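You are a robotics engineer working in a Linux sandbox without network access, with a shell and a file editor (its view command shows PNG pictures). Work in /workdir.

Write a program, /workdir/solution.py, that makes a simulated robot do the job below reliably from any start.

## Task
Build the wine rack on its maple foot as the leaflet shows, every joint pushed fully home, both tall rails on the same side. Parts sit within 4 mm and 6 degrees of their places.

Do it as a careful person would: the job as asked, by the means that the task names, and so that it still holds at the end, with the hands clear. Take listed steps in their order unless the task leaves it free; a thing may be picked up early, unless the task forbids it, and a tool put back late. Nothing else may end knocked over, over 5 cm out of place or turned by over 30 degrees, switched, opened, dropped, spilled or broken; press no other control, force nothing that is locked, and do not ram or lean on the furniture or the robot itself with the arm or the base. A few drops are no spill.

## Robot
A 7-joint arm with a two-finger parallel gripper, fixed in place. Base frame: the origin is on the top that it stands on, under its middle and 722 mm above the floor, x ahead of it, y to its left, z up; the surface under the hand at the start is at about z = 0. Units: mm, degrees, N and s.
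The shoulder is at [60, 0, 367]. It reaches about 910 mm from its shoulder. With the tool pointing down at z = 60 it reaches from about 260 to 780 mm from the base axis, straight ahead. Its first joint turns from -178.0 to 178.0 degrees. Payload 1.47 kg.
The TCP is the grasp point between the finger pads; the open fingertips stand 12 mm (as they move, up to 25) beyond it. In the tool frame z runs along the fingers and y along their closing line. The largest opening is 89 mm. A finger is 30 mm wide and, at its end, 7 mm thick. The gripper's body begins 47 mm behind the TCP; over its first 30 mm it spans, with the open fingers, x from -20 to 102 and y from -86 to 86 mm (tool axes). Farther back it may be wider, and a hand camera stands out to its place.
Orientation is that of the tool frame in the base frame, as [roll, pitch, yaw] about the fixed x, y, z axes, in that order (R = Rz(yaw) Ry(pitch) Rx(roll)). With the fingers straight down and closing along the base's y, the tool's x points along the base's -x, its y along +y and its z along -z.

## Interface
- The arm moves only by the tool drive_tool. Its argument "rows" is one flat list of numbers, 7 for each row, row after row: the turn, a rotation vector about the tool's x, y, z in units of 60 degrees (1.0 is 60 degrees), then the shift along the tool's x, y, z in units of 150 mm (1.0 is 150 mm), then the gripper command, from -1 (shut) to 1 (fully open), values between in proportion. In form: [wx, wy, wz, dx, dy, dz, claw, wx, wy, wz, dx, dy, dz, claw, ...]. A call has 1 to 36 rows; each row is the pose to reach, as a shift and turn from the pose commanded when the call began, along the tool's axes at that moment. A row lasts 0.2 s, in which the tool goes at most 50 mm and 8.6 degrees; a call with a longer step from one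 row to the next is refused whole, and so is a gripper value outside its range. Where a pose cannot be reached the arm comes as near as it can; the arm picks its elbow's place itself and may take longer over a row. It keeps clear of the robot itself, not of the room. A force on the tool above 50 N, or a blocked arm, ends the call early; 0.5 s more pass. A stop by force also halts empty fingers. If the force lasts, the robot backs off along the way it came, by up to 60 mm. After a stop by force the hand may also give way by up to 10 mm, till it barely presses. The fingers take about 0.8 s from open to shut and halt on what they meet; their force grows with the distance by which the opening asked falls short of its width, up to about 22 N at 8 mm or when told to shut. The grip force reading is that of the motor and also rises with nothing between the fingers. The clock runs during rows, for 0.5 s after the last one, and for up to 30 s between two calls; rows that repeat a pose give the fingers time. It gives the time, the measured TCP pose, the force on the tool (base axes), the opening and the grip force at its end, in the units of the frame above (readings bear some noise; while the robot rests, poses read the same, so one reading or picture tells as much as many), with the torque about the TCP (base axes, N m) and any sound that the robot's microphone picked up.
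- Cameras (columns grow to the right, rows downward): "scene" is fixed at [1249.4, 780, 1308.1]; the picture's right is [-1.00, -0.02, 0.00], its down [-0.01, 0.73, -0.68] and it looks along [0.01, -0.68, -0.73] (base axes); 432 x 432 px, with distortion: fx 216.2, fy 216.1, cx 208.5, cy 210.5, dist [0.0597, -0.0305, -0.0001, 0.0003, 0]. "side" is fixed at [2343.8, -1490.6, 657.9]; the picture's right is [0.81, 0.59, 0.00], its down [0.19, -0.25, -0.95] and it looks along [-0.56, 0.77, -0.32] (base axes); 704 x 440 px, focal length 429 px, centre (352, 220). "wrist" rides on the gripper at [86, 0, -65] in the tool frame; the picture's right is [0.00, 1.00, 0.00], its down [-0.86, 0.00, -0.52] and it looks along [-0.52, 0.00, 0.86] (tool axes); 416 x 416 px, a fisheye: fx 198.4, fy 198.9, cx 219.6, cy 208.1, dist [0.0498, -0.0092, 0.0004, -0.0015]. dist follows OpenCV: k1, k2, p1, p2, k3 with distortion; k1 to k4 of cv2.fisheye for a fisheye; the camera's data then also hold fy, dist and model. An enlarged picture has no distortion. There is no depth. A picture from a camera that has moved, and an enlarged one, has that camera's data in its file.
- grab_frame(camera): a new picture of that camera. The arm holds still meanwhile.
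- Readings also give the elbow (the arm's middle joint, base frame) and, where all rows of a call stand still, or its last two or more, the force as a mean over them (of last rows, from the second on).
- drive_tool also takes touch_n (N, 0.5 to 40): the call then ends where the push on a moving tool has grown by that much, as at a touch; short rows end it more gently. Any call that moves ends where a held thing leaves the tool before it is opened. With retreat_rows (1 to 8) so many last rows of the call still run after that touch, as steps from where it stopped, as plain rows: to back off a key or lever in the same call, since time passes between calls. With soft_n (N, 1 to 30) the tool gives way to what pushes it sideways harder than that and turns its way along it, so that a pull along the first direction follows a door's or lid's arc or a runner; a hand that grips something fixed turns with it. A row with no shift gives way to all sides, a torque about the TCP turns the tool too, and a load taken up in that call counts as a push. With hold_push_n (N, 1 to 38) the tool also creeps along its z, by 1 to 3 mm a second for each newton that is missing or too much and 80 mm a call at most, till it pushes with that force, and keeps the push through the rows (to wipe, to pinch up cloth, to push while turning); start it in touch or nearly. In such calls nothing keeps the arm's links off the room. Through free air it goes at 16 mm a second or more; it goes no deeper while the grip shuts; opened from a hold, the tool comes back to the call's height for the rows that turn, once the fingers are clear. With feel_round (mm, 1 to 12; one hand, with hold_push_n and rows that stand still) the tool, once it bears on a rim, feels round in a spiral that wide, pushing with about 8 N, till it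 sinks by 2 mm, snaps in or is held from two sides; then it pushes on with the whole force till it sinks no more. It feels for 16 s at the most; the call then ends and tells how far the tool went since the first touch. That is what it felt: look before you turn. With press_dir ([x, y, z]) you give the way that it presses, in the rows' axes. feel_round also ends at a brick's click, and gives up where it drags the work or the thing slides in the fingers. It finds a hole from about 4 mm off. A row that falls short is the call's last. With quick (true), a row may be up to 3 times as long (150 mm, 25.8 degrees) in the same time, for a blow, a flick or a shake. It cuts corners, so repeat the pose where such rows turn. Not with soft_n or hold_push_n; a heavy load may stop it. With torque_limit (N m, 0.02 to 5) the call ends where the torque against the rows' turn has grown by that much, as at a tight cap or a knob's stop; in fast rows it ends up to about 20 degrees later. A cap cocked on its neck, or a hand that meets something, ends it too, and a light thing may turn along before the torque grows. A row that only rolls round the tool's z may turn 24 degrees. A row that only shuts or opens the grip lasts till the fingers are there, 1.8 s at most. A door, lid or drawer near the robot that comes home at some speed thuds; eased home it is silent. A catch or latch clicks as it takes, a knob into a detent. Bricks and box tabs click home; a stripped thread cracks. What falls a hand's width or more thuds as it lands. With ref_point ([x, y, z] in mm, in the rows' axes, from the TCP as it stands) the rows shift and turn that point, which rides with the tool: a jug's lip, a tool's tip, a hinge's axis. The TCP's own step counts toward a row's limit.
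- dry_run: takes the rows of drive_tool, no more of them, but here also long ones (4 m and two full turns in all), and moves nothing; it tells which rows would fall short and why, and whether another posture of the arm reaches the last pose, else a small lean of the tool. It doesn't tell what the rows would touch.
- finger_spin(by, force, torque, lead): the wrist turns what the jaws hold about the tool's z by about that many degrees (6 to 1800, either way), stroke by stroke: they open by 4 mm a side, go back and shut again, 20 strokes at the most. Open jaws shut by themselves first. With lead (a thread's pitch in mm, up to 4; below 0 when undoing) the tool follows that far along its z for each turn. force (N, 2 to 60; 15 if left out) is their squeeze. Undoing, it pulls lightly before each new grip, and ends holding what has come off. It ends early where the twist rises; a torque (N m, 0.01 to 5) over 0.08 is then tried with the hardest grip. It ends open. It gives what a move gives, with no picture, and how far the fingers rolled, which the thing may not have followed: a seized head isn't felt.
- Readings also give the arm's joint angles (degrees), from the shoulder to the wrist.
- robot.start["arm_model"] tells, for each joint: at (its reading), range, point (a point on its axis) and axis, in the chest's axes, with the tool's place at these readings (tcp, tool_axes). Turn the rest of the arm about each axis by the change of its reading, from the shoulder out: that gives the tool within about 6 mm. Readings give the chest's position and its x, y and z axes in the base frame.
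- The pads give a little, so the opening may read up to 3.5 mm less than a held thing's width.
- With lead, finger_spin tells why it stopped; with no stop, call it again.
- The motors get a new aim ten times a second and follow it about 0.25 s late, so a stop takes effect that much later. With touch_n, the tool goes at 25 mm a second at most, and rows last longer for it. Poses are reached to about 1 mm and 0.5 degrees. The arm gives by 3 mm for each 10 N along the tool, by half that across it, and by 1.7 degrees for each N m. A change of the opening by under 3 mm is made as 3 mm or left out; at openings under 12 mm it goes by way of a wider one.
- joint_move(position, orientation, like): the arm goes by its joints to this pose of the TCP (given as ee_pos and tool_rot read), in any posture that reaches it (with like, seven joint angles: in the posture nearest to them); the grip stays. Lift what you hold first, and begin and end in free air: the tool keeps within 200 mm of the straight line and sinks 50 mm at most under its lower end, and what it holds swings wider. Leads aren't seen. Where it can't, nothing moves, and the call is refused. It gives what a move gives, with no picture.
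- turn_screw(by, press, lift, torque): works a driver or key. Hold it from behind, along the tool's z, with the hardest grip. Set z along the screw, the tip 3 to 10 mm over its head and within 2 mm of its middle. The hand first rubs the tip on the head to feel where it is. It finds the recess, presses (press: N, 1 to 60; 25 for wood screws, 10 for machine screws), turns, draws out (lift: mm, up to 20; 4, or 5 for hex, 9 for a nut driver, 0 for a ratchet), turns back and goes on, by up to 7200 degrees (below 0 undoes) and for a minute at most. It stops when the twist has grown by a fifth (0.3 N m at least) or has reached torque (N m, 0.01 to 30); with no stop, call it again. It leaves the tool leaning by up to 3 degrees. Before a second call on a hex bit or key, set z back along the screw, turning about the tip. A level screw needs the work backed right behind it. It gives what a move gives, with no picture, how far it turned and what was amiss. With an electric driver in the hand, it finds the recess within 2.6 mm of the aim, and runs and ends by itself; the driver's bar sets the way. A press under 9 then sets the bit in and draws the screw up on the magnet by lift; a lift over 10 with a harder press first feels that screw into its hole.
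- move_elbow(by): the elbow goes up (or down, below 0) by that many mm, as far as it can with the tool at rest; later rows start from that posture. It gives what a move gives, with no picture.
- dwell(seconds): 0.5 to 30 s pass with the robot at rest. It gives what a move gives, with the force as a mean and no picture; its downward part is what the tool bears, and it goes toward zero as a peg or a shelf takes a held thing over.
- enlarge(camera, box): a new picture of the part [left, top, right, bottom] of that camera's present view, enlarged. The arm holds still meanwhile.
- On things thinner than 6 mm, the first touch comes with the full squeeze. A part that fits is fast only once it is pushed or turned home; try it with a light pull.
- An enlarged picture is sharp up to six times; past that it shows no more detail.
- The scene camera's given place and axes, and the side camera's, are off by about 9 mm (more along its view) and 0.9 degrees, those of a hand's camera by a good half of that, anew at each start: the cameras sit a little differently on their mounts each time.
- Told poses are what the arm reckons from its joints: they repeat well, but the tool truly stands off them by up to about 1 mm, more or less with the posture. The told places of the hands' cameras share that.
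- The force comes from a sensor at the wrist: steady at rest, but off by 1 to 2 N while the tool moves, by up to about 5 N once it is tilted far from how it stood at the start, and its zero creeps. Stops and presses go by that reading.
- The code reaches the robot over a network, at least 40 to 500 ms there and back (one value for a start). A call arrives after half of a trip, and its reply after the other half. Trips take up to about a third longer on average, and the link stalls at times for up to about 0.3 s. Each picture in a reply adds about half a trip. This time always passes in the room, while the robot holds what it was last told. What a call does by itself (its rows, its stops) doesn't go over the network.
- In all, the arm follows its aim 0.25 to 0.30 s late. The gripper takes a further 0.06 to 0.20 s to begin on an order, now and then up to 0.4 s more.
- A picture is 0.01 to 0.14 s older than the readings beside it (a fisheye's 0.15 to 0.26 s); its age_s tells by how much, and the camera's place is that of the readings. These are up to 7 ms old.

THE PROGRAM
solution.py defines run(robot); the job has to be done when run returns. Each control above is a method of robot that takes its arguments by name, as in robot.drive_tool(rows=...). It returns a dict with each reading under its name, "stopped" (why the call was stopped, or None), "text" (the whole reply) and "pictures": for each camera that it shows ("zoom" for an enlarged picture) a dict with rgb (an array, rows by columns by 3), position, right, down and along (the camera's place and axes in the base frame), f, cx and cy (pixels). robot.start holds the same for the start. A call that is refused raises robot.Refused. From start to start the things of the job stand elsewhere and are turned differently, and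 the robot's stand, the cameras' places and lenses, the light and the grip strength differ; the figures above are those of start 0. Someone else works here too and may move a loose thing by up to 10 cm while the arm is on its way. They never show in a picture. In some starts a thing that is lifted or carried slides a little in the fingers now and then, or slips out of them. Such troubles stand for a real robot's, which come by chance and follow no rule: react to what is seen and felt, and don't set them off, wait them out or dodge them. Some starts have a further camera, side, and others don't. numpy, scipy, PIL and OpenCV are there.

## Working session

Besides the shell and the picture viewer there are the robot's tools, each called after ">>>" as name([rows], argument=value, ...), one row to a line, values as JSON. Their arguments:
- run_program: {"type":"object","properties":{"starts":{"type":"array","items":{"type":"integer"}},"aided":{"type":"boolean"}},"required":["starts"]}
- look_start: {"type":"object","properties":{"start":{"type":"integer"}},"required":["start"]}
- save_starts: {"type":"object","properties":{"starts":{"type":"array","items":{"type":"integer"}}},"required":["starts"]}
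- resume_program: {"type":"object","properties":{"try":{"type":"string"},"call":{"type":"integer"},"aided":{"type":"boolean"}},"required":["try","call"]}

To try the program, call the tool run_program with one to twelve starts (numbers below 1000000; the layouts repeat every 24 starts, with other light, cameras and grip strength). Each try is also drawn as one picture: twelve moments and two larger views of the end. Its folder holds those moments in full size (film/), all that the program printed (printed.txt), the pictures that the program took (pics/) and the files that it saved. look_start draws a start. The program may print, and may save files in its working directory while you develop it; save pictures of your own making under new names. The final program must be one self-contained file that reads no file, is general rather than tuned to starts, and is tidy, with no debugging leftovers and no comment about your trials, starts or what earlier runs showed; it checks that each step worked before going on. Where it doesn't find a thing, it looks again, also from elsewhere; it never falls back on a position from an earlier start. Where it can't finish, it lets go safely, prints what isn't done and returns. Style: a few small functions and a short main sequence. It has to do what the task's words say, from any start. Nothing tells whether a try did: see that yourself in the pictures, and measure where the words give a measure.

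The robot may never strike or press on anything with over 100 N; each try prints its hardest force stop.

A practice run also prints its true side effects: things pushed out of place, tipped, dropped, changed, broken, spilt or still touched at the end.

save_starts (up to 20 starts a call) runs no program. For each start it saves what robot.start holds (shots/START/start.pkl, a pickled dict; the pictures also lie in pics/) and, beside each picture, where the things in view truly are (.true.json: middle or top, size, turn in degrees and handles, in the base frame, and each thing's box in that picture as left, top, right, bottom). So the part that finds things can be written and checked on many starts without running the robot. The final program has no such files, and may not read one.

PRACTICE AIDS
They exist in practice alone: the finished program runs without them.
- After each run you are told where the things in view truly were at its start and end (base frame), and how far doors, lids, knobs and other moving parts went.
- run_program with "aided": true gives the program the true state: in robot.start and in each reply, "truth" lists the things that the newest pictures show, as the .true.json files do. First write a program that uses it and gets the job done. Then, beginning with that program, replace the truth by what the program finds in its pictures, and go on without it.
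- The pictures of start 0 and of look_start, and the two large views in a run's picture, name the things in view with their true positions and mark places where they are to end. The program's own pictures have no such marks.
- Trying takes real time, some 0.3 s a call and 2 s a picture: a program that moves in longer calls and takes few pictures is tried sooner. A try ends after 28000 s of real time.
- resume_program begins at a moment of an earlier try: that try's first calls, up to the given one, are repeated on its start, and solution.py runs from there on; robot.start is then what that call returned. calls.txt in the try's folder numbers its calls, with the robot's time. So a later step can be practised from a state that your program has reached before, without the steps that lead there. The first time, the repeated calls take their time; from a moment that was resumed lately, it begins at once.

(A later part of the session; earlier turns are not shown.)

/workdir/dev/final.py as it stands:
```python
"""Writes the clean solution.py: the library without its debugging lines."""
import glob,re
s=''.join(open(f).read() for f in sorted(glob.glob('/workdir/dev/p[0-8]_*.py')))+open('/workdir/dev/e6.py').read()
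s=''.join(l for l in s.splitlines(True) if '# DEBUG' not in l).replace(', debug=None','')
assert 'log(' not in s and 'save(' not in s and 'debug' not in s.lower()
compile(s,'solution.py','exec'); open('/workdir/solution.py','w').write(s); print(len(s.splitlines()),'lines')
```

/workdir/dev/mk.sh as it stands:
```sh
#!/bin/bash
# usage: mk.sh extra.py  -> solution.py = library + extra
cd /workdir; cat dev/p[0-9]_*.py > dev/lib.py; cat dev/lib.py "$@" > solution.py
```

```bash
cd /workdir; cat dev/e6.py; cat dev/p7_work.py
```

```text
def run(robot):
    bench = Bench(robot)
    try:
        bench.set_site(find_foot(bench))
        unfold(bench)
        calibrate(bench)
        bench.steps = leaflet_steps(bench.foot)
        build(bench)
        withdraw(bench)
    except (Trouble, robot.Refused) as trouble:
        print("Giving up:", trouble)
        let_go(bench)
    report(bench)
# ---------------------------------------------------------------- taking a part and fitting it

SEARCH = ((0, 0), (-2, 0), (2, 0), (-1, 2), (-1, -2), (1, 2), (1, -2), (-4, 0), (4, 0))  # where a seat is tried
PATIENCE = 11  # setbacks in a row


def features(part):
    """Groups of points that enlarged pictures of a part should take in."""
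    points = part.shape.skin
    if part.shape.turned or (part.shape is RUNNER and part.fitted):
        return [apply(part.pose, points)]
    along = points[:, int(part.shape is FOOT)]
    return [apply(part.pose, points[side * along > 0.55 * along.max()]) for side in (-1, 1)]


def look_at(bench, *parts):
    bench.hand.rest()
    return [bench.eye.close(points) for part in parts for points in features(part)]


def inspect(bench, part):
    """Measures a loose part from where the hand is. Tells whether it is near to how it was thought to be."""
    shape, before, views, others = part.shape, part.pose, look_at(bench, part), bench.others(part)
    save(bench, "inspect", views=views, part=part)  # DEBUG
    pose, support, _ = best_fit(shape, [before], views, others)
    if shape is FINIAL and (support < 0.8 or not part.upright):
        pose, support, _ = best_fit(shape, [before, *guesses(bench, shape, part.middle)], views, others)
    log("inspect", shape.name, between(before, pose), support)  # DEBUG
    if support < 0.62:
        raise Trouble(f"a {shape.name} is not where it was")
    part.pose = pose @ frame(yaw=-between(before, pose)[5] * shape.turned)
    return length(pose[:3, 3] - before[:3, 3]) < 6 and pose[:3, 2] @ before[:3, 2] > 0.985


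def check_grip(bench):
    if bench.hand.width < 5:
        raise Trouble(f"a {bench.held.shape.name} is not in the fingers")


def pull_up(hand, idle):
    """Lifts what the fingers hold; where it sticks, by a steady pull that yields sideways. Tells whether it came."""
    start = hand.aim[2, 3]
    hand.move(raised(hand.aim, LIFT), touch_n=10, rest=2)
    for _ in range(70):
        pull, risen = hand.force - idle, hand.pose[2, 3] - start
        log("lifted", hand.width, pull, risen, hand.aim[2, 3] - start, hand.state["time"])  # DEBUG
        if risen > LIFT - 4 and length(pull) < 6:
            return True
        if risen > LIFT + 25:
            break
        step = np.minimum((pull + 15 * Z) * [0.15, 0.15, 0.45], [4, 4, hand.pose[2, 3] + 10 - hand.aim[2, 3]])
        hand.move(shifted(hand.aim, step), pace=4, rest=2)
    return False


def take(bench, part, hold, taking):
    """Takes a part and lifts it. Tells whether it did, or whether a close look calls for another plan."""
    hand, on_part = bench.hand, inverse(part.pose) @ taking.tool
    hand.grip(taking.opening)
    bench.travel(backed(taking.tool, taking.back), swings=[taking.swing])
    if not inspect(bench, part):
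        return False
    tool = part.pose @ on_part
    hand.move(backed(tool, taking.back - 5))
    if hand.move(tool, touch_n=6) and length(between(tool, hand.pose)[:3]) > 3:
        log("met", between(tool, hand.pose), hand.force, hand.width, hand.state["moment"])  # DEBUG
        hand.move(backed(tool, taking.back))
        raise Trouble(f"the fingers met something on their way to a {part.shape.name}")
    idle = hand.force
    hand.grip(0)
    log("gripped", hand.width, hand.state["finger_force"], hand.force - idle)  # DEBUG
    if not pull_up(hand, idle):
        hand.move(tool, touch_n=6)
        hand.grip(taking.opening)
        hand.move(backed(hand.aim, taking.back))
        raise Trouble(f"a {part.shape.name} is caught where it stands")
    bench.held, bench.in_hand, bench.hold = part, inverse(hold.grip), hold
    free, high = lift_off(tool, taking.back)
    hand.move(free, pace=12)
    if not (part.shape.turned and bench.pass_by(shifted(high, bench.inward(high[:3, 3])))):
        hand.move(high, pace=12)
    check_grip(bench)
    return True


def measure_load(bench, views):
    """Finds how the held part sits in the fingers; it may have slid down or turned between the pads."""
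    part, flat = bench.held, 0.3 * (not bench.held.shape.turned)
    pivot = apply(inverse(bench.in_hand), [0, 0, fingertip(0) - 10])
    fit = refine(part.shape, part.pose, views, [1, 1, 1, 0.2, 0.1, flat], pivot=pivot)
    tilts = np.array([0, -1, 1, -2, 2]) * (12 if part.shape is FINIAL else 3)
    poses = [raised(part.pose, -drop) @ frame(pivot, pitch=tilt) @ frame(-pivot)
             for drop, tilt in product(range(0, 25, 4), tilts)]
    slid = max((refine(part.shape, pose, views, [2, 1, 3, 0.2, 3, flat], pivot=pivot) for pose in poses),
               key=lambda fit: fit.evidence)
    log("in hand", between(part.pose, fit.pose), fit.support, between(part.pose, slid.pose), slid.support, bench.hand.width)  # DEBUG
    pose, support, _ = slid if slid.support > fit.support + 0.06 else fit
    if support < 0.6:
        bench.sag = HOVER[part.shape] - 12
        raise Trouble(f"a {part.shape.name} does not sit in the fingers as it should")
    part.pose, bench.in_hand = pose, inverse(bench.hand.pose) @ pose


def measure_supports(bench, supports, views):
    """Finds what the held part is to sit on; the rest of the rack goes with that."""
    seen = {}
    for below in supports:
        others = bench.others(below) + bench.held.boxes
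        pose, support, _ = refine(below.shape, below.pose, views, [1.5, 1.5, 0.7, 0.1, 0.1, 0.5], others=others)
        log("support", below.shape.name, between(below.pose, pose), support)  # DEBUG
        if support > 0.6:
            seen[below] = pose
    if not seen:
        raise Trouble("the rack is not where it was")
    drift = np.mean([pose[:3, 3] - below.pose[:3, 3] for below, pose in seen.items()], 0) * [1, 1, 0]
    for part in bench.rack:
        part.pose = seen.get(part, shifted(part.pose, drift))


def measure(bench, slot):
    """Measures the held part and its seat in the same pictures. Gives the seat, turned as the part is."""
    check_grip(bench)
    part, supports = bench.held, list({anchor.part: None for anchor, _ in slot.anchors})
    part.pose = bench.hand.pose @ bench.in_hand
    views = look_at(bench, part, *supports)
    save(bench, "measure", views=views, part=part, supports=supports)  # DEBUG
    measure_load(bench, views)
    measure_supports(bench, supports, views)
    turn = wrap(heading(part.pose[:3, 0]) - heading(slot.seat[:3, 0]))
    return slot.seat @ frame(yaw=turn if part.shape.turned else 180 * round(turn / 180))


def feel_down(hand, pose, beyond, force, pace=30):
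    """Goes down through a pose until the push has grown by a force. Gives how far above the pose the tool ends."""
    hand.move(raised(pose, -beyond), pace=pace, touch_n=force)
    return hand.pose[2, 3] - pose[2, 3]


def engage(hand, shape, goal, stages):
    """Feels the held part into its seat through the stages of its entry. Gives the goal as felt; None after a miss."""
    if stages:
        high = feel_down(hand, stages[0], 12, 8)
        log("rests", high, hand.force, str(hand.state["stopped"])[:18])  # DEBUG
        if high > 9:
            return None
        goal = raised(goal, high)
        hand.move(*(raised(pose, high) for pose in stages), touch_n=14)
        log("entered", between(hand.aim, hand.pose), hand.force, str(hand.state["stopped"])[:18])  # DEBUG
    gap = feel_down(hand, goal, 3, 6, pace=1.5) if shape.turned else feel_down(hand, goal, 6, 9)
    log("down", gap, between(goal, hand.pose), hand.force, hand.width, str(hand.state["stopped"])[:18])  # DEBUG
    return goal if gap < (4 if shape.turned else ENTRY[shape] - 5) else None


def lower_into(bench, seat, entry):
    """Lowers the held part into a seat and pushes it home, or lifts it after a miss. Tells whether it went in."""
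    hand, shape, grip = bench.hand, bench.held.shape, inverse(bench.in_hand)
    goal, above, *stages = (seat @ pose @ grip for pose in (np.eye(4), *entry))
    hand.move(above, pace=15, rest=1)
    if (goal := engage(hand, shape, goal, stages)) is None:
        hand.move(raised(hand.aim, above[2, 3] - hand.aim[2, 3]), pace=8)
        return False
    gap = feel_down(hand, goal, 11, 12)
    hand.move(raised(goal, gap))
    log("pushed", gap, hand.force)  # DEBUG
    # A jammed board could take the rack along if it were drawn out; rocked between loose fingers, it drops in.
    if gap > 2.5 and not shape.turned:
        hand.grip(hand.width + 4)
        hand.move(*(hand.aim @ frame(side * Y) for side in (5, -5, 7, -7, 0)), pace=1.5)
    return True


def insert(bench, slot, leaving):
    hover = raised(leaving.tool, HOVER[slot.shape])
    bench.carry(hover, leaving.swing)
    for shift in SEARCH:
        seat = measure(bench, slot)
        if (seat @ inverse(bench.in_hand))[:3, 2] @ leaving.tool[:3, 2] < 0.99:
            raise Trouble(f"a {slot.shape.name} has turned in the fingers")
        if lower_into(bench, seat @ frame([*shift, 0]), leaving.entry):
            return
        bench.hand.move(hover, pace=15)
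    raise Trouble(f"a {slot.shape.name} does not go in")


def release(bench, leaving):
    hand, part = bench.hand, bench.held
    part.pose, bench.held = hand.pose @ bench.in_hand, None
    hand.grip(leaving.opening)
    hand.move(backed(hand.aim, leaving.back), pace=20)


def verify(bench, slot, part):
    """Looks whether a part sits in its slot. One that stands proud stays loose, to be fitted again."""
    if part.shape in (TALL, LOW):
        bench.travel(*bench.viewpoints(part.middle))
    seat, views = slot.seat, look_at(bench, part)
    save(bench, "verify", views=views, part=part)  # DEBUG
    slack = [1, 1, 2, 0.5, 1, 0.5 * (not part.shape.turned)]
    fits = [refine(part.shape, pose, views, slack, others=bench.others(part)) for pose in proud_poses(slot)]
    pose, support, _ = max(fits, key=lambda fit: fit.support + 0.1 * (fit is fits[0]))
    log("verify", between(seat, pose), support, np.array([fit[1] for fit in fits]))  # DEBUG
    if support < 0.6:
        raise Trouble(f"a {part.shape.name} is not in its place")
    offset = np.abs(apply(pose, part.shape.skin) - apply(seat, part.shape.skin)).max()
    if offset < 3 and (support > 0.84 or part.shape is not FINIAL):
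        part.pose, part.fitted, slot.part = seat, True, part
        bench.setbacks, bench.parked = 0, []
    else:
        part.pose, bench.setbacks = pose, bench.setbacks + 1


def set_down(bench, leaving):
    """Puts the held part down at a free spot, by touch."""
    hand, part = bench.hand, bench.held
    bench.carry(raised(leaving.tool, HOVER[part.shape]), leaving.swing)
    check_grip(bench)
    hand.move(raised(leaving.tool, 30), pace=15)
    hand.move(raised(leaving.tool, -3), touch_n=4)
    log("set down", between(leaving.tool, hand.pose), hand.force)  # DEBUG
    release(bench, leaving)
    bench.parked.append(part.middle)


def assemble(bench, part, hold, taking, leaving):
    if take(bench, part, hold, taking):
        goal = leaving.tool @ bench.in_hand
        slot = min(bench.open_slots(), key=lambda slot: length(slot.seat[:3, 3] - goal[:3, 3]))
        insert(bench, slot, leaving)
        release(bench, leaving)
        verify(bench, slot, part)


def park(bench, part, hold, taking, leaving):
    if take(bench, part, hold, taking):
        set_down(bench, leaving)
        inspect(bench, part)


def drag(bench, part, start, end, swing):
    hand = bench.hand
    hand.grip(0)
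    bench.travel(backed(start, BACKS[0]), swings=[swing])
    if hand.move(start, raised(start, -8), touch_n=4):
        hand.move(shifted(hand.aim, (end - start)[:3, 3]), pace=3, hold_push_n=5)
        log("dragged", between(end, hand.pose), hand.force, hand.state["stopped"])  # DEBUG
        hand.aim = hand.pose
    hand.move(backed(hand.aim, BACKS[0]), pace=8)
    bench.parked.append(part.middle)
    survey(bench)


def choose(bench):
    """What to do next and its plan: fill an open slot, or make room for that. After setbacks it tries other grips."""
    shapes = [slot.shape for slot in bench.open_slots()]
    shape = min(shapes, key=lambda shape: any(part.upright for part in bench.loose(shape)))
    slots = [slot for slot in bench.open_slots() if slot.shape is shape]
    options = ((park, plans_ahead), (assemble, plans_to_fit), (park, plans_to_clear), (drag, plans_to_drag))
    for (action, planner), bench.swings in product(options, (SWINGS[:1], SWINGS)):
        if found := list(islice(planner(bench, slots), bench.setbacks // 2 + 1)):
            return action, found[-1]
    raise Trouble(f"no {shape.name} is to be had")


def advance(bench):
    save(bench, "fit")  # DEBUG
    action, plan = choose(bench)
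    if action is drag: log("----- drag", plan[0].shape.name, between(bench.site, plan[1]), between(bench.site, plan[2])[:3], plan[3], bench.hand.state["time"])  # DEBUG
    else: part, hold, taking, leaving = plan; log("=====" if action is assemble else "-----", part.shape.name, apply(inverse(bench.site), part.middle).round(), part.upright, between(frame(roll=180), inverse(part.pose) @ taking.tool), *taking[1:4], *leaving[1:4], bench.hand.state["time"])  # DEBUG
    action(bench, *plan)


def empty_hand(bench):
    """Gets the hand clear, and puts down what it still holds."""
    bench.hand.rest()
    bench.held = bench.held if bench.hand.width > 5 else None
    bench.back_away()
    if bench.held:
        part, hold = bench.held, bench.hold._replace(grip=inverse(bench.in_hand))
        spots = free_spots(bench, part) + lying_spots(bench, part)
        leaving = way_out(bench, part, hold, [raised(spot, drop) for drop in (0, 5, 10, 20) for spot in spots], [[]])
        if not leaving:
            raise Trouble(f"there is no place to put down a {part.shape.name}")
        set_down(bench, leaving)


def build(bench):
    """Fills the slots step by step. After any trouble it frees the hand and looks at everything anew."""
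    in_doubt = True
    for _ in range(80):
        if not bench.open_slots() or bench.setbacks > PATIENCE or len(bench.parked) > 8:
            break
        try:
            if in_doubt:
                empty_hand(bench)
                survey(bench)
            in_doubt = False
            advance(bench)
        except Trouble as trouble:
            print("Trying again:", trouble)
            log("TROUBLE", bench.hand.state["time"], apply(inverse(bench.site), bench.hand.pose[:3, 3]).round(), trouble)  # DEBUG
            in_doubt, bench.setbacks = True, bench.setbacks + 1


def withdraw(bench):
    """Frees the hand and takes it well clear of the rack."""
    empty_hand(bench)
    bench.travel(*(pose for height in (150, 60) for pose in bench.viewpoints(apply(bench.site, height * Z))))


def let_go(bench):
    """Lowers what the hand holds until it rests on something, opens the fingers and draws them back."""
    hand = bench.hand
    if bench.held:
        hand.move(raised(hand.aim, -hand.aim[2, 3]), touch_n=4)
        hand.grip(hand.width + 12)
        hand.move(backed(hand.aim, BACKS[0]), touch_n=8)


def report(bench):
    fitted = [part.shape for part in bench.rack]
    left = [f"{KIT[shape] - fitted.count(shape)} x {shape.name}" for shape in KIT if fitted.count(shape) < KIT[shape]]
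    print("Not fitted: " + ", ".join(left) if left else "The rack is built.")
```

```bash
cd /workdir; mkdir -p dev/old/v096; cp dev/p[0-9]_*.py dev/e6.py dev/old/v096/; python dev/final.py; awk 'length>120 {print FILENAME": "FNR": "length}' solution.py; cat dev/p6_handling.py
```

```text
1743 lines
# ---------------------------------------------------------------- planning grips

BACKS, LIFT, LEAN, EASY_REACH = (55, 35), 26, 16, 680
ENTRY = {TALL: 22, LOW: 22, RUNNER: 40, POST: 16, FINIAL: 14}  # how far above its seat a part begins to engage
HOVER = {TALL: 85, LOW: 85, RUNNER: 65, POST: 40, FINIAL: 40}
RACK = box((-150, 150), (-175, 175), (0, 200))
FINISHED = Shape("rack", [box((-114, 114), (-146, 146), (0, 180)), box((-70, 70), (-157, 157), (0, 192))])

Hold = namedtuple("Hold", "tools grip width")  # tool poses that hold a part alike; the tool in its frame; its width
Access = namedtuple("Access", "tool opening back swing entry")  # how the hand gets to a part or to the part's goal


class Slot:
    """A place in the rack, given by points on the parts in other slots."""

    def __init__(self, shape, *anchors):
        self.shape, self.anchors, self.part = shape, anchors, None

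    @property
    def seat(self):
        points = [apply(slot.part.pose, point) for slot, point in self.anchors]
        return frame(np.mean(points, 0), heading(points[-1] - points[0]))


def leaflet_steps(foot):
    """The slots of each of the leaflet's steps. The tall rails go on the side away from the robot."""
    base = Slot(FOOT)
    base.part = foot
    sides, ends = ((TALL, RAIL_X), (LOW, -RAIL_X)), (-BAR_Y, BAR_Y)
    lower = [Slot(shape, *((base, [x, y, 0]) for y in ends)) for shape, x in sides]
    posts = [Slot(POST, (base, [x, y, 10])) for x in (POST_X, -POST_X) for y in ends]
    runners = [Slot(RUNNER, *((base, [x, y, STOREY]) for x in (-POST_X, POST_X))) for y in ends]
    upper = [Slot(shape, *((runner, [x, 0, 0]) for runner in runners)) for shape, x in sides]
    finials = [Slot(FINIAL, (runner, [x, 0, 26])) for x in (POST_X, -POST_X) for runner in runners]
    return [lower, posts, runners, upper, finials]


def entries(shape):
    """Ways into a seat, as poses relative to it. A rail leans, dips one edge into its notches until it rests on their
    rims, is brought up against their walls and straightens there; the other parts are led in by their chamfers."""
    if shape not in (TALL, LOW):
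        return [[frame(Z * (ENTRY[shape] + 5))]]

    def dipped(side, roll, gap, depth):
        return frame([0, side * 6.3, 26], roll=-side * roll) @ frame([0, -side * (6 + gap), -13 - depth])
    stages = [(LEAN, 4.5, 2.5), *np.linspace((LEAN, -3.5, 2.3), (0, -4, 2.8), 9), (0, -4, 5), (0, 0.3, 8)]
    return [[raised(dipped(side, *stages[0]), 22)] + [dipped(side, *stage) for stage in stages] for side in (1, -1)]


def pinch(x, low, pitch=0, roll=0, width=0):
    """The tool in a part's frame: it closes along y at x, with the lowest corner of its pads at the height low."""
    tool, tip = frame(roll=roll) @ downward([0, 0, 0], 0, pitch), fingertip(width)
    spot = apply(tool, [-np.clip(pitch / 3, -7, 7), 0, tip - 8])
    corners = apply(tool, [[side * PAD_HALF, 0, tip] for side in (-1, 1)])
    return shifted(tool, [x - spot[0], -spot[1], low - corners[:, 2].min()])


def side_pinch(low, pitch):
    """A pinch from the side of a finial, with the pads just short of the ground that it lies on."""
    tilt = np.radians(abs(pitch))
    return pinch(np.sign(pitch) * (FINIAL.radius - 2.5 - 22 * np.cos(tilt) - 8 * np.sin(tilt)), low, pitch)


def twins(bench, shape, pose, grip):
    """The tool poses at which a grip holds a part alike, those that turn the wrist least first."""
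    def strain(tool):
        return abs(wrap(heading(tool[:3, 1]) + 90 - bearing)) + 500 * abs(tool[2, 1]) * shape.turned
    bearing = heading(pose[:3, 3] - bench.hand.arm.shoulder)
    tools = [pose @ frame(yaw=yaw) @ grip for yaw in range(0, 360, 15 if shape.turned else 180)]
    return sorted((tool for tool in tools if tool[2, 2] < 0.2), key=strain)


def hold_by(bench, part, grip, width):
    return Hold(twins(bench, part.shape, part.pose, grip), grip, width)


def rail_holds(bench, part, rolls, depths, places):
    """Holds on a rail's faces. The tool may be rolled against them; the pads then turn the rail square."""
    for roll, depth, (x, pitch) in product(rolls, depths, places):
        tools = twins(bench, part.shape, part.pose, pinch(x, part.shape.height - depth, pitch, roll))
        yield Hold(tools, pinch(x, part.shape.height - depth, pitch), 12 + max(abs(roll) - 10, 0) * 0.6)


def quarter_turns(part):
    """How often a board has rolled over from upright."""
    return round(heading(part.pose[2, [2, 1]]) / 90)


def across_holds(bench, part, lows, places, pitches):
    """Holds from above on a part that lies on its side or on its back."""
    shape = part.shape
    turn = frame(pitch=90) if shape.turned else frame(roll=-90 * quarter_turns(part))
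    _, width, depth = np.ptp(shape.skin @ turn[:3, :3], axis=0)
    for low, pitch, x, yaw in product(lows, pitches, places, (0, 180)):
        grip = frame(shape.centre) @ turn @ frame(yaw=yaw) @ pinch(x, low - depth / 2, pitch, 0, width)
        yield hold_by(bench, part, grip, width)


def firm_holds(bench, part):
    """Holds with which a part can be fitted, the best first."""
    shape = part.shape
    if shape is POST:
        if not part.upright:
            yield from across_holds(bench, part, (2.5, 5), (0, 20, -20), (45, -45, 30, -30, 15, -15, 0))
        yield from (hold_by(bench, part, pinch(0, 115, pitch), 10) for pitch in (0, -15, 15, -30, 30, -45, 45))
    elif shape is FINIAL and part.upright:
        for (x, low), pitch in product(((0, 3), (6, 3), (-6, 3), (0, 14.5)), (0, -10, 15, -20, 25, -30, 35, 45)):
            yield hold_by(bench, part, pinch(x, low, pitch), 24)
    elif shape is FINIAL:
        yield from (hold_by(bench, part, side_pinch(3.5, pitch), 24) for pitch in (70, 80, 90, -70, -80, -90, 60, -60))
    elif shape is RUNNER:
        for low, x, pitch in product((4, 14, 17), (0, 25, -25), (0, -15, 15, -30, 30)):
            yield hold_by(bench, part, pinch(x, low, pitch), 24)
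    elif part.upright:
        rolls = (0, 6, -6, 11, -11, 16.5, -16.5, 19, -19)
        yield from rail_holds(bench, part, rolls[:5], (36, 28), ((0, 0), (0, 15), (0, -15), (0, 35), (-42, 35)))
        yield from rail_holds(bench, part, rolls, (20, 14), ((42, 0), (-42, 0), (-42, 32)))
    else:
        yield from rail_holds(bench, part, (0, 15, -15, 30, -30, 45, -45), (22,), product((42, -42), (0, 30, -30)))


def rough_holds(bench, part):
    """Holds that will do to move a part aside as it is: a board by an end, a lying finial from any side."""
    if part.upright:
        if part.shape in (TALL, LOW):
            yield from rail_holds(bench, part, (0, 5, -5, 9, -9), (22,), product((42, -42, 132, -132), (0, 15, 32)))
        yield from firm_holds(bench, part)
        for x, pitch in product((55, -55, 90, -90), (0, -15, 15, -30, 30)) if part.shape is RUNNER else ():
            yield hold_by(bench, part, pinch(x, 4, pitch), 24)
    elif part.shape is FINIAL:
        body = apply(part.pose, FINIAL.surface[0].reshape(-1, 3))
        for (low, yaw), pitch in product(((3, 0), (7, 7.5)), (0, -10, -20, -25, -30, 15, 30, 40, 50)):
            for tool in twins(bench, FINIAL, frame(part.middle - Z * FINIAL.radius, yaw), pinch(0, low, pitch)):
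                yield Hold([tool], inverse(part.pose) @ tool, 2 * np.abs((body - part.middle) @ tool[:3, 1]).max())
    else:
        places = (0, 25, -25, 50, -50) if part.shape in (POST, RUNNER) else (42, -42)
        yield from across_holds(bench, part, (2.5, 4.5, 7), places, (0, 15, -15, 30, -30))


def room_for(bench, part, width, poses):
    """The widest of some openings with which the hand is free at all the poses, and a swing of the elbow with which
    the arm reaches them; or None."""
    obstacles, arm = bench.obstacles(part), bench.hand.arm

    def free(points, margin):
        return all(clear(apply(pose, points), obstacles, margin) for pose in poses)
    margins = {round(width) + more: margin for more, margin in ((16, 2), (10, 2), (6, 2), (4, 1))}
    openings = (opening for opening, margin in margins.items() if free(finger_skin(opening), margin))
    swings = (swing for swing in bench.swings if all(arm.posture(pose, swing) is not None for pose in poses))
    return next(zip(openings, swings), None) if free(BODY_SKIN, 7) else None


def lift_off(tool, back):
    return [raised(tool, LIFT), raised(backed(tool, back - LIFT), LIFT)]


def way_in(bench, part, hold):
    """How the hand can take a part with a hold and lift it from under nothing, or None."""
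    above = boxes_of(other for other in bench.parts if other.middle[2] > part.middle[2])
    for back, tool in product(BACKS, hold.tools):
        lifted = lift_off(tool, back)
        room = room_for(bench, part, hold.width, [backed(tool, back), tool, *lifted])
        if room and all(clear(apply(pose @ inverse(hold.grip), part.shape.skin), above, 0.5) for pose in lifted):
            return Access(tool, room[0], back, room[1], None)
    return None


def way_out(bench, part, hold, goals, ways):
    """How the hand can bring a part to one of the goals by one of the ways, and leave it there, or None."""
    for goal in goals:
        for back, tool, entry in product(BACKS, twins(bench, part.shape, goal, hold.grip), ways):
            poses = [raised(tool, HOVER[part.shape]), backed(tool, back), tool]
            poses += [tool @ inverse(hold.grip) @ pose @ hold.grip for pose in entry[:2]]
            if room := room_for(bench, part, hold.width, poses):
                return Access(tool, room[0], back, room[1], entry)
    return None


def routes_exist(bench, part, hold, taking, leaving):
    """Whether the hand can get to a part, and from there to the part's goal."""
    laden, posture = copy(bench), bench.hand.arm.posture
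    laden.held, laden.in_hand = part, inverse(hold.grip)
    near = posture(backed(taking.tool, taking.back), taking.swing)
    lifted = posture(lift_off(taking.tool, taking.back)[1], taking.swing)
    hover = posture(raised(leaving.tool, HOVER[part.shape]), leaving.swing)
    return bench.route(bench.hand.joints, near, taking.opening) and laden.route(lifted, hover, hold.width)


def plans(bench, part, holds, goals, ways=([],)):
    """The holds with which a part can be brought to one of the goals, each with its way in and out."""
    for hold in holds if goals else ():
        taking = way_in(bench, part, hold)
        leaving = taking and way_out(bench, part, hold, goals, ways)
        if leaving and routes_exist(bench, part, hold, taking, leaving):
            yield part, hold, taking, leaving


def free_spots(bench, part, lift=0, roll=0, pitch=0):
    """Poses on the board for a part that is turned so, away from the rack and from where it is; the best first."""
    shape, shoulder, spots = part.shape, bench.hand.arm.shoulder, []
    rest, obstacles = centred(shape, 0 * Z, roll, pitch), bench.others(part) + moved_boxes(bench.foot.pose, [RACK])
    if shape is POST and not pitch:
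        holes = [bench.site @ frame(hole) for hole in POST_HOLES]
        return [hole for hole in holes if clear(apply(hole, POST.skin), obstacles, 10)]
    if abs(rest[2, 2] - part.pose[2, 2]) < 0.2 and part is not bench.held:
        obstacles += part.boxes
    rest = raised(rest, lift - apply(rest, shape.skin)[:, 2].min())
    holders, side = moved_boxes(bench.site, HOLDERS), apply(inverse(bench.site), part.middle)[1]
    yaws = (0, 45, -45, 90, -90) if pitch else (0,) if shape.turned else (0, 90, 180, -90)
    for x, y, yaw in product(range(-30, 121, 30), range(-335, 340, 14), yaws):
        at = apply(bench.site, [x, y, 0])
        spot = frame(at, yaw + heading(at - shoulder if shape.turned else bench.site[:3, 0])) @ rest
        points = apply(spot, shape.skin)
        if bench.floor(points).all() and clear(points, holders, 30 if shape is FINIAL else 1 if lift else 5):
            room, across = distances(points, obstacles, 60).min(), shape.turned and y * side < 0
            if room > 12:
                spots.append((abs(length((at - shoulder)[:2]) - 450) / 10 + abs(yaw) / 50 + 25 * across - room, spot))
    return [spot for _, spot in sorted(spots, key=lambda scored: scored[0])[:30]]


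def lying_spots(bench, part):
    """Free spots for a part that stays on its side; a board is let go a little above them, clear of the holders."""
    if part.shape.turned:
        return free_spots(bench, part, pitch=90)
    return free_spots(bench, part, 11.5, 90 * abs(quarter_turns(part)))


def perches(bench, part, slot):
    """Poses in which a rail lies flat across the bars of its slot, where it can be taken by its faces and fitted."""
    later, spots = copy(bench), []
    for y, yaw, roll in product((0, 20, -20, 40, -40, 60, -60), (0, 15, -15), (90, -90)):
        middle = np.r_[bench.foot.pose[:2, 3], slot.seat[2, 3] + 33] + y * slot.seat[:3, 1]
        perched = Part(part.shape, centred(part.shape, middle, roll, 0, heading(slot.seat[:3, 0]) + yaw))
        later.parts = [perched if other is part else other for other in bench.parts]
        if len(spots) < 4 and clear(perched.skin + 5 * Z, bench.others(part), 5):
            if any(plans(later, perched, firm_holds(later, perched), [slot.seat], entries(part.shape))):
                spots.append(perched.pose)
    return spots


def plans_aside(bench, part):
    """Plans that put a part down at a free spot: upright or nearer to it if that can be done, or else as it lies."""
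    shape, turns = part.shape, quarter_turns(part)
    if part.upright:
        yield from plans(bench, part, rough_holds(bench, part), free_spots(bench, part))
        return
    if shape is FINIAL:  # the pads reach a little below its base
        tipping = (hold_by(bench, part, side_pinch(-2, pitch), 24) for pitch in (60, 50, 65))
        yield from plans(bench, part, tipping, free_spots(bench, part, 5))
    if shape is RUNNER and turns:  # let go on its edge, it falls onto the next face
        shallow = across_holds(bench, part, (13,), (0, 25, -25), (0, 15, -15, 30, -30))
        yield from plans(bench, part, shallow, free_spots(bench, part, 6, 90 * abs(turns) - 55))
    if not shape.turned:
        yield from plans(bench, part, firm_holds(bench, part), free_spots(bench, part))
    yield from plans(bench, part, rough_holds(bench, part), lying_spots(bench, part))


def plans_to_fit(bench, slots):
    """Plans that fill one of the slots. A part that has fallen over gets the first choice of them.
    From a shallow hold an upper rail could droop into the rack, so that is left until something else has been tried."""
    shape, far_side = slots[0].shape, apply(bench.site, 200 * X)
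    wary = shape in (TALL, LOW) and slots[0].seat[2, 3] > STOREY and not (bench.parked or bench.setbacks)
    for part in sorted(bench.loose(shape), key=lambda part: (part.upright, length(part.middle - far_side))):
        strays = boxes_of(other for other in bench.loose(*KIT) if other is not part)
        seats = [slot.seat for slot in slots if clear(apply(slot.seat, shape.skin), strays, 1)]
        holds = (hold for hold in firm_holds(bench, part) if not wary or hold.grip[2, 3] < shape.height + 2)
        yield from plans(bench, part, holds, seats, entries(shape))


def plans_to_clear(bench, slots):
    """Plans that move a wanted part to a handier place, or else a part that is close to it or to its seat."""
    slot, wanted = slots[0], bench.loose(slots[0].shape)
    if slot.shape in (TALL, LOW) and wanted and not any(part.upright for part in wanted):
        yield from plans(bench, wanted[0], rough_holds(bench, wanted[0]), perches(bench, wanted[0], slot))
    crowded = moved_boxes(slot.seat, slot.shape.boxes) + boxes_of(wanted)
    gaps = {part: distances(part.skin, crowded, 90).min() + 3 * part.upright for part in bench.loose(*KIT)}
    moves = {part: sum(length(part.middle - at) < 30 for at in bench.parked) for part in gaps}
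    for part in sorted(gaps, key=lambda part: gaps[part] + 20 * moves[part]):
        if part in wanted or (gaps[part] < 90 and moves[part] <= bench.setbacks // 2):
            yield from plans_aside(bench, part)


def awkwardness(bench, part, shift):
    """How close a shifted part is to the things that stand round it, and how far out of easy reach."""
    things, ground = bench.others(part) + moved_boxes(bench.site, HOLDERS) + bench.leaflet, part.skin[:, 2].min()
    standing = [(middle, half) for middle, half in things if middle[2, 3] + np.abs(middle[2, :3]) @ half > ground + 3]
    beyond = max(length((part.middle + shift - bench.hand.arm.shoulder)[:2]) - EASY_REACH, 0)
    return np.sum((20 - distances(part.skin + shift, standing, 20)) ** 3) + 100 * beyond ** 2


def easing_shifts(bench, part):
    """Shifts that leave a part much less awkward and do not take it off the board."""
    ways = [way for way in radials(15) if bench.floor(part.middle + 60 * way) >= bench.floor(part.middle)]
    shifts = [far * way for far, way in product((20, 40), ways)]
    shifts.sort(key=lambda shift: sum(awkwardness(bench, part, share * shift) for share in (0.25, 0.5, 0.75, 1)))
    return [shift for shift in shifts[:4] if awkwardness(bench, part, shift) < 0.6 * awkwardness(bench, part, 0 * Z)]


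def plans_to_drag(bench, slots):
    """Plans that draw a wanted part out of an awkward spot, or a part away from it, under the shut fingers."""
    wanted, flat = boxes_of(bench.loose(slots[0].shape)), (p for p in bench.loose(*KIT) if np.ptp(p.skin[:, 2]) < 45)
    for part in (part for part in flat if not clear(part.skin, wanted, 15)):
        for shift, pitch, turn in product(easing_shifts(bench, part), (0, 20, -20, 35, -35), (0, 180, 90, -90)):
            tool = frame([*part.middle[:2], part.skin[:, 2].max()], heading(shift) + turn) @ pinch(0, 0, pitch)
            ends = [tool, shifted(tool, shift)]
            if room := room_for(bench, part, 0, ends + [backed(end, BACKS[0]) for end in ends]):
                yield part, *ends, room[1]


def plans_ahead(bench, slots):
    """Plans that move those parts away, before the posts go in, which the finished rack would shut in."""
    later, finished = copy(bench), Part(FINISHED, bench.foot.pose)
    for part in bench.loose(FINIAL, TALL, LOW) if slots[0].shape in (POST, RUNNER) else ():
        later.parts, near = [part, finished], not clear(part.skin, finished.boxes, 150)
        if near and not any(way_in(later, part, hold) for hold in rough_holds(later, part)):
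            yield from plans_aside(bench, part)
```

```bash
cd /workdir; dev/mk.sh dev/e6.py; cat dev/sm.sh
```

```text
#!/bin/bash
# summary of a run's logs
for d in /workdir/runs/$1_start*; do echo "== ${d##*/}"; grep "^strayed False\|^strayed None\|REFUSED\|TROUBLE\|^-----\|^back away" $d/log.txt | sed 's/  */ /g; s/\[ /[/g; s/; the commanded.*one//' | cut -c1-${2:-100}; awk '$1=="====="{k=$2} ($1=="down"&&$2>4)||($1=="pushed"&&$2>2.5){print k,$1,$2}' $d/log.txt | tr '\n' ';'; done
```

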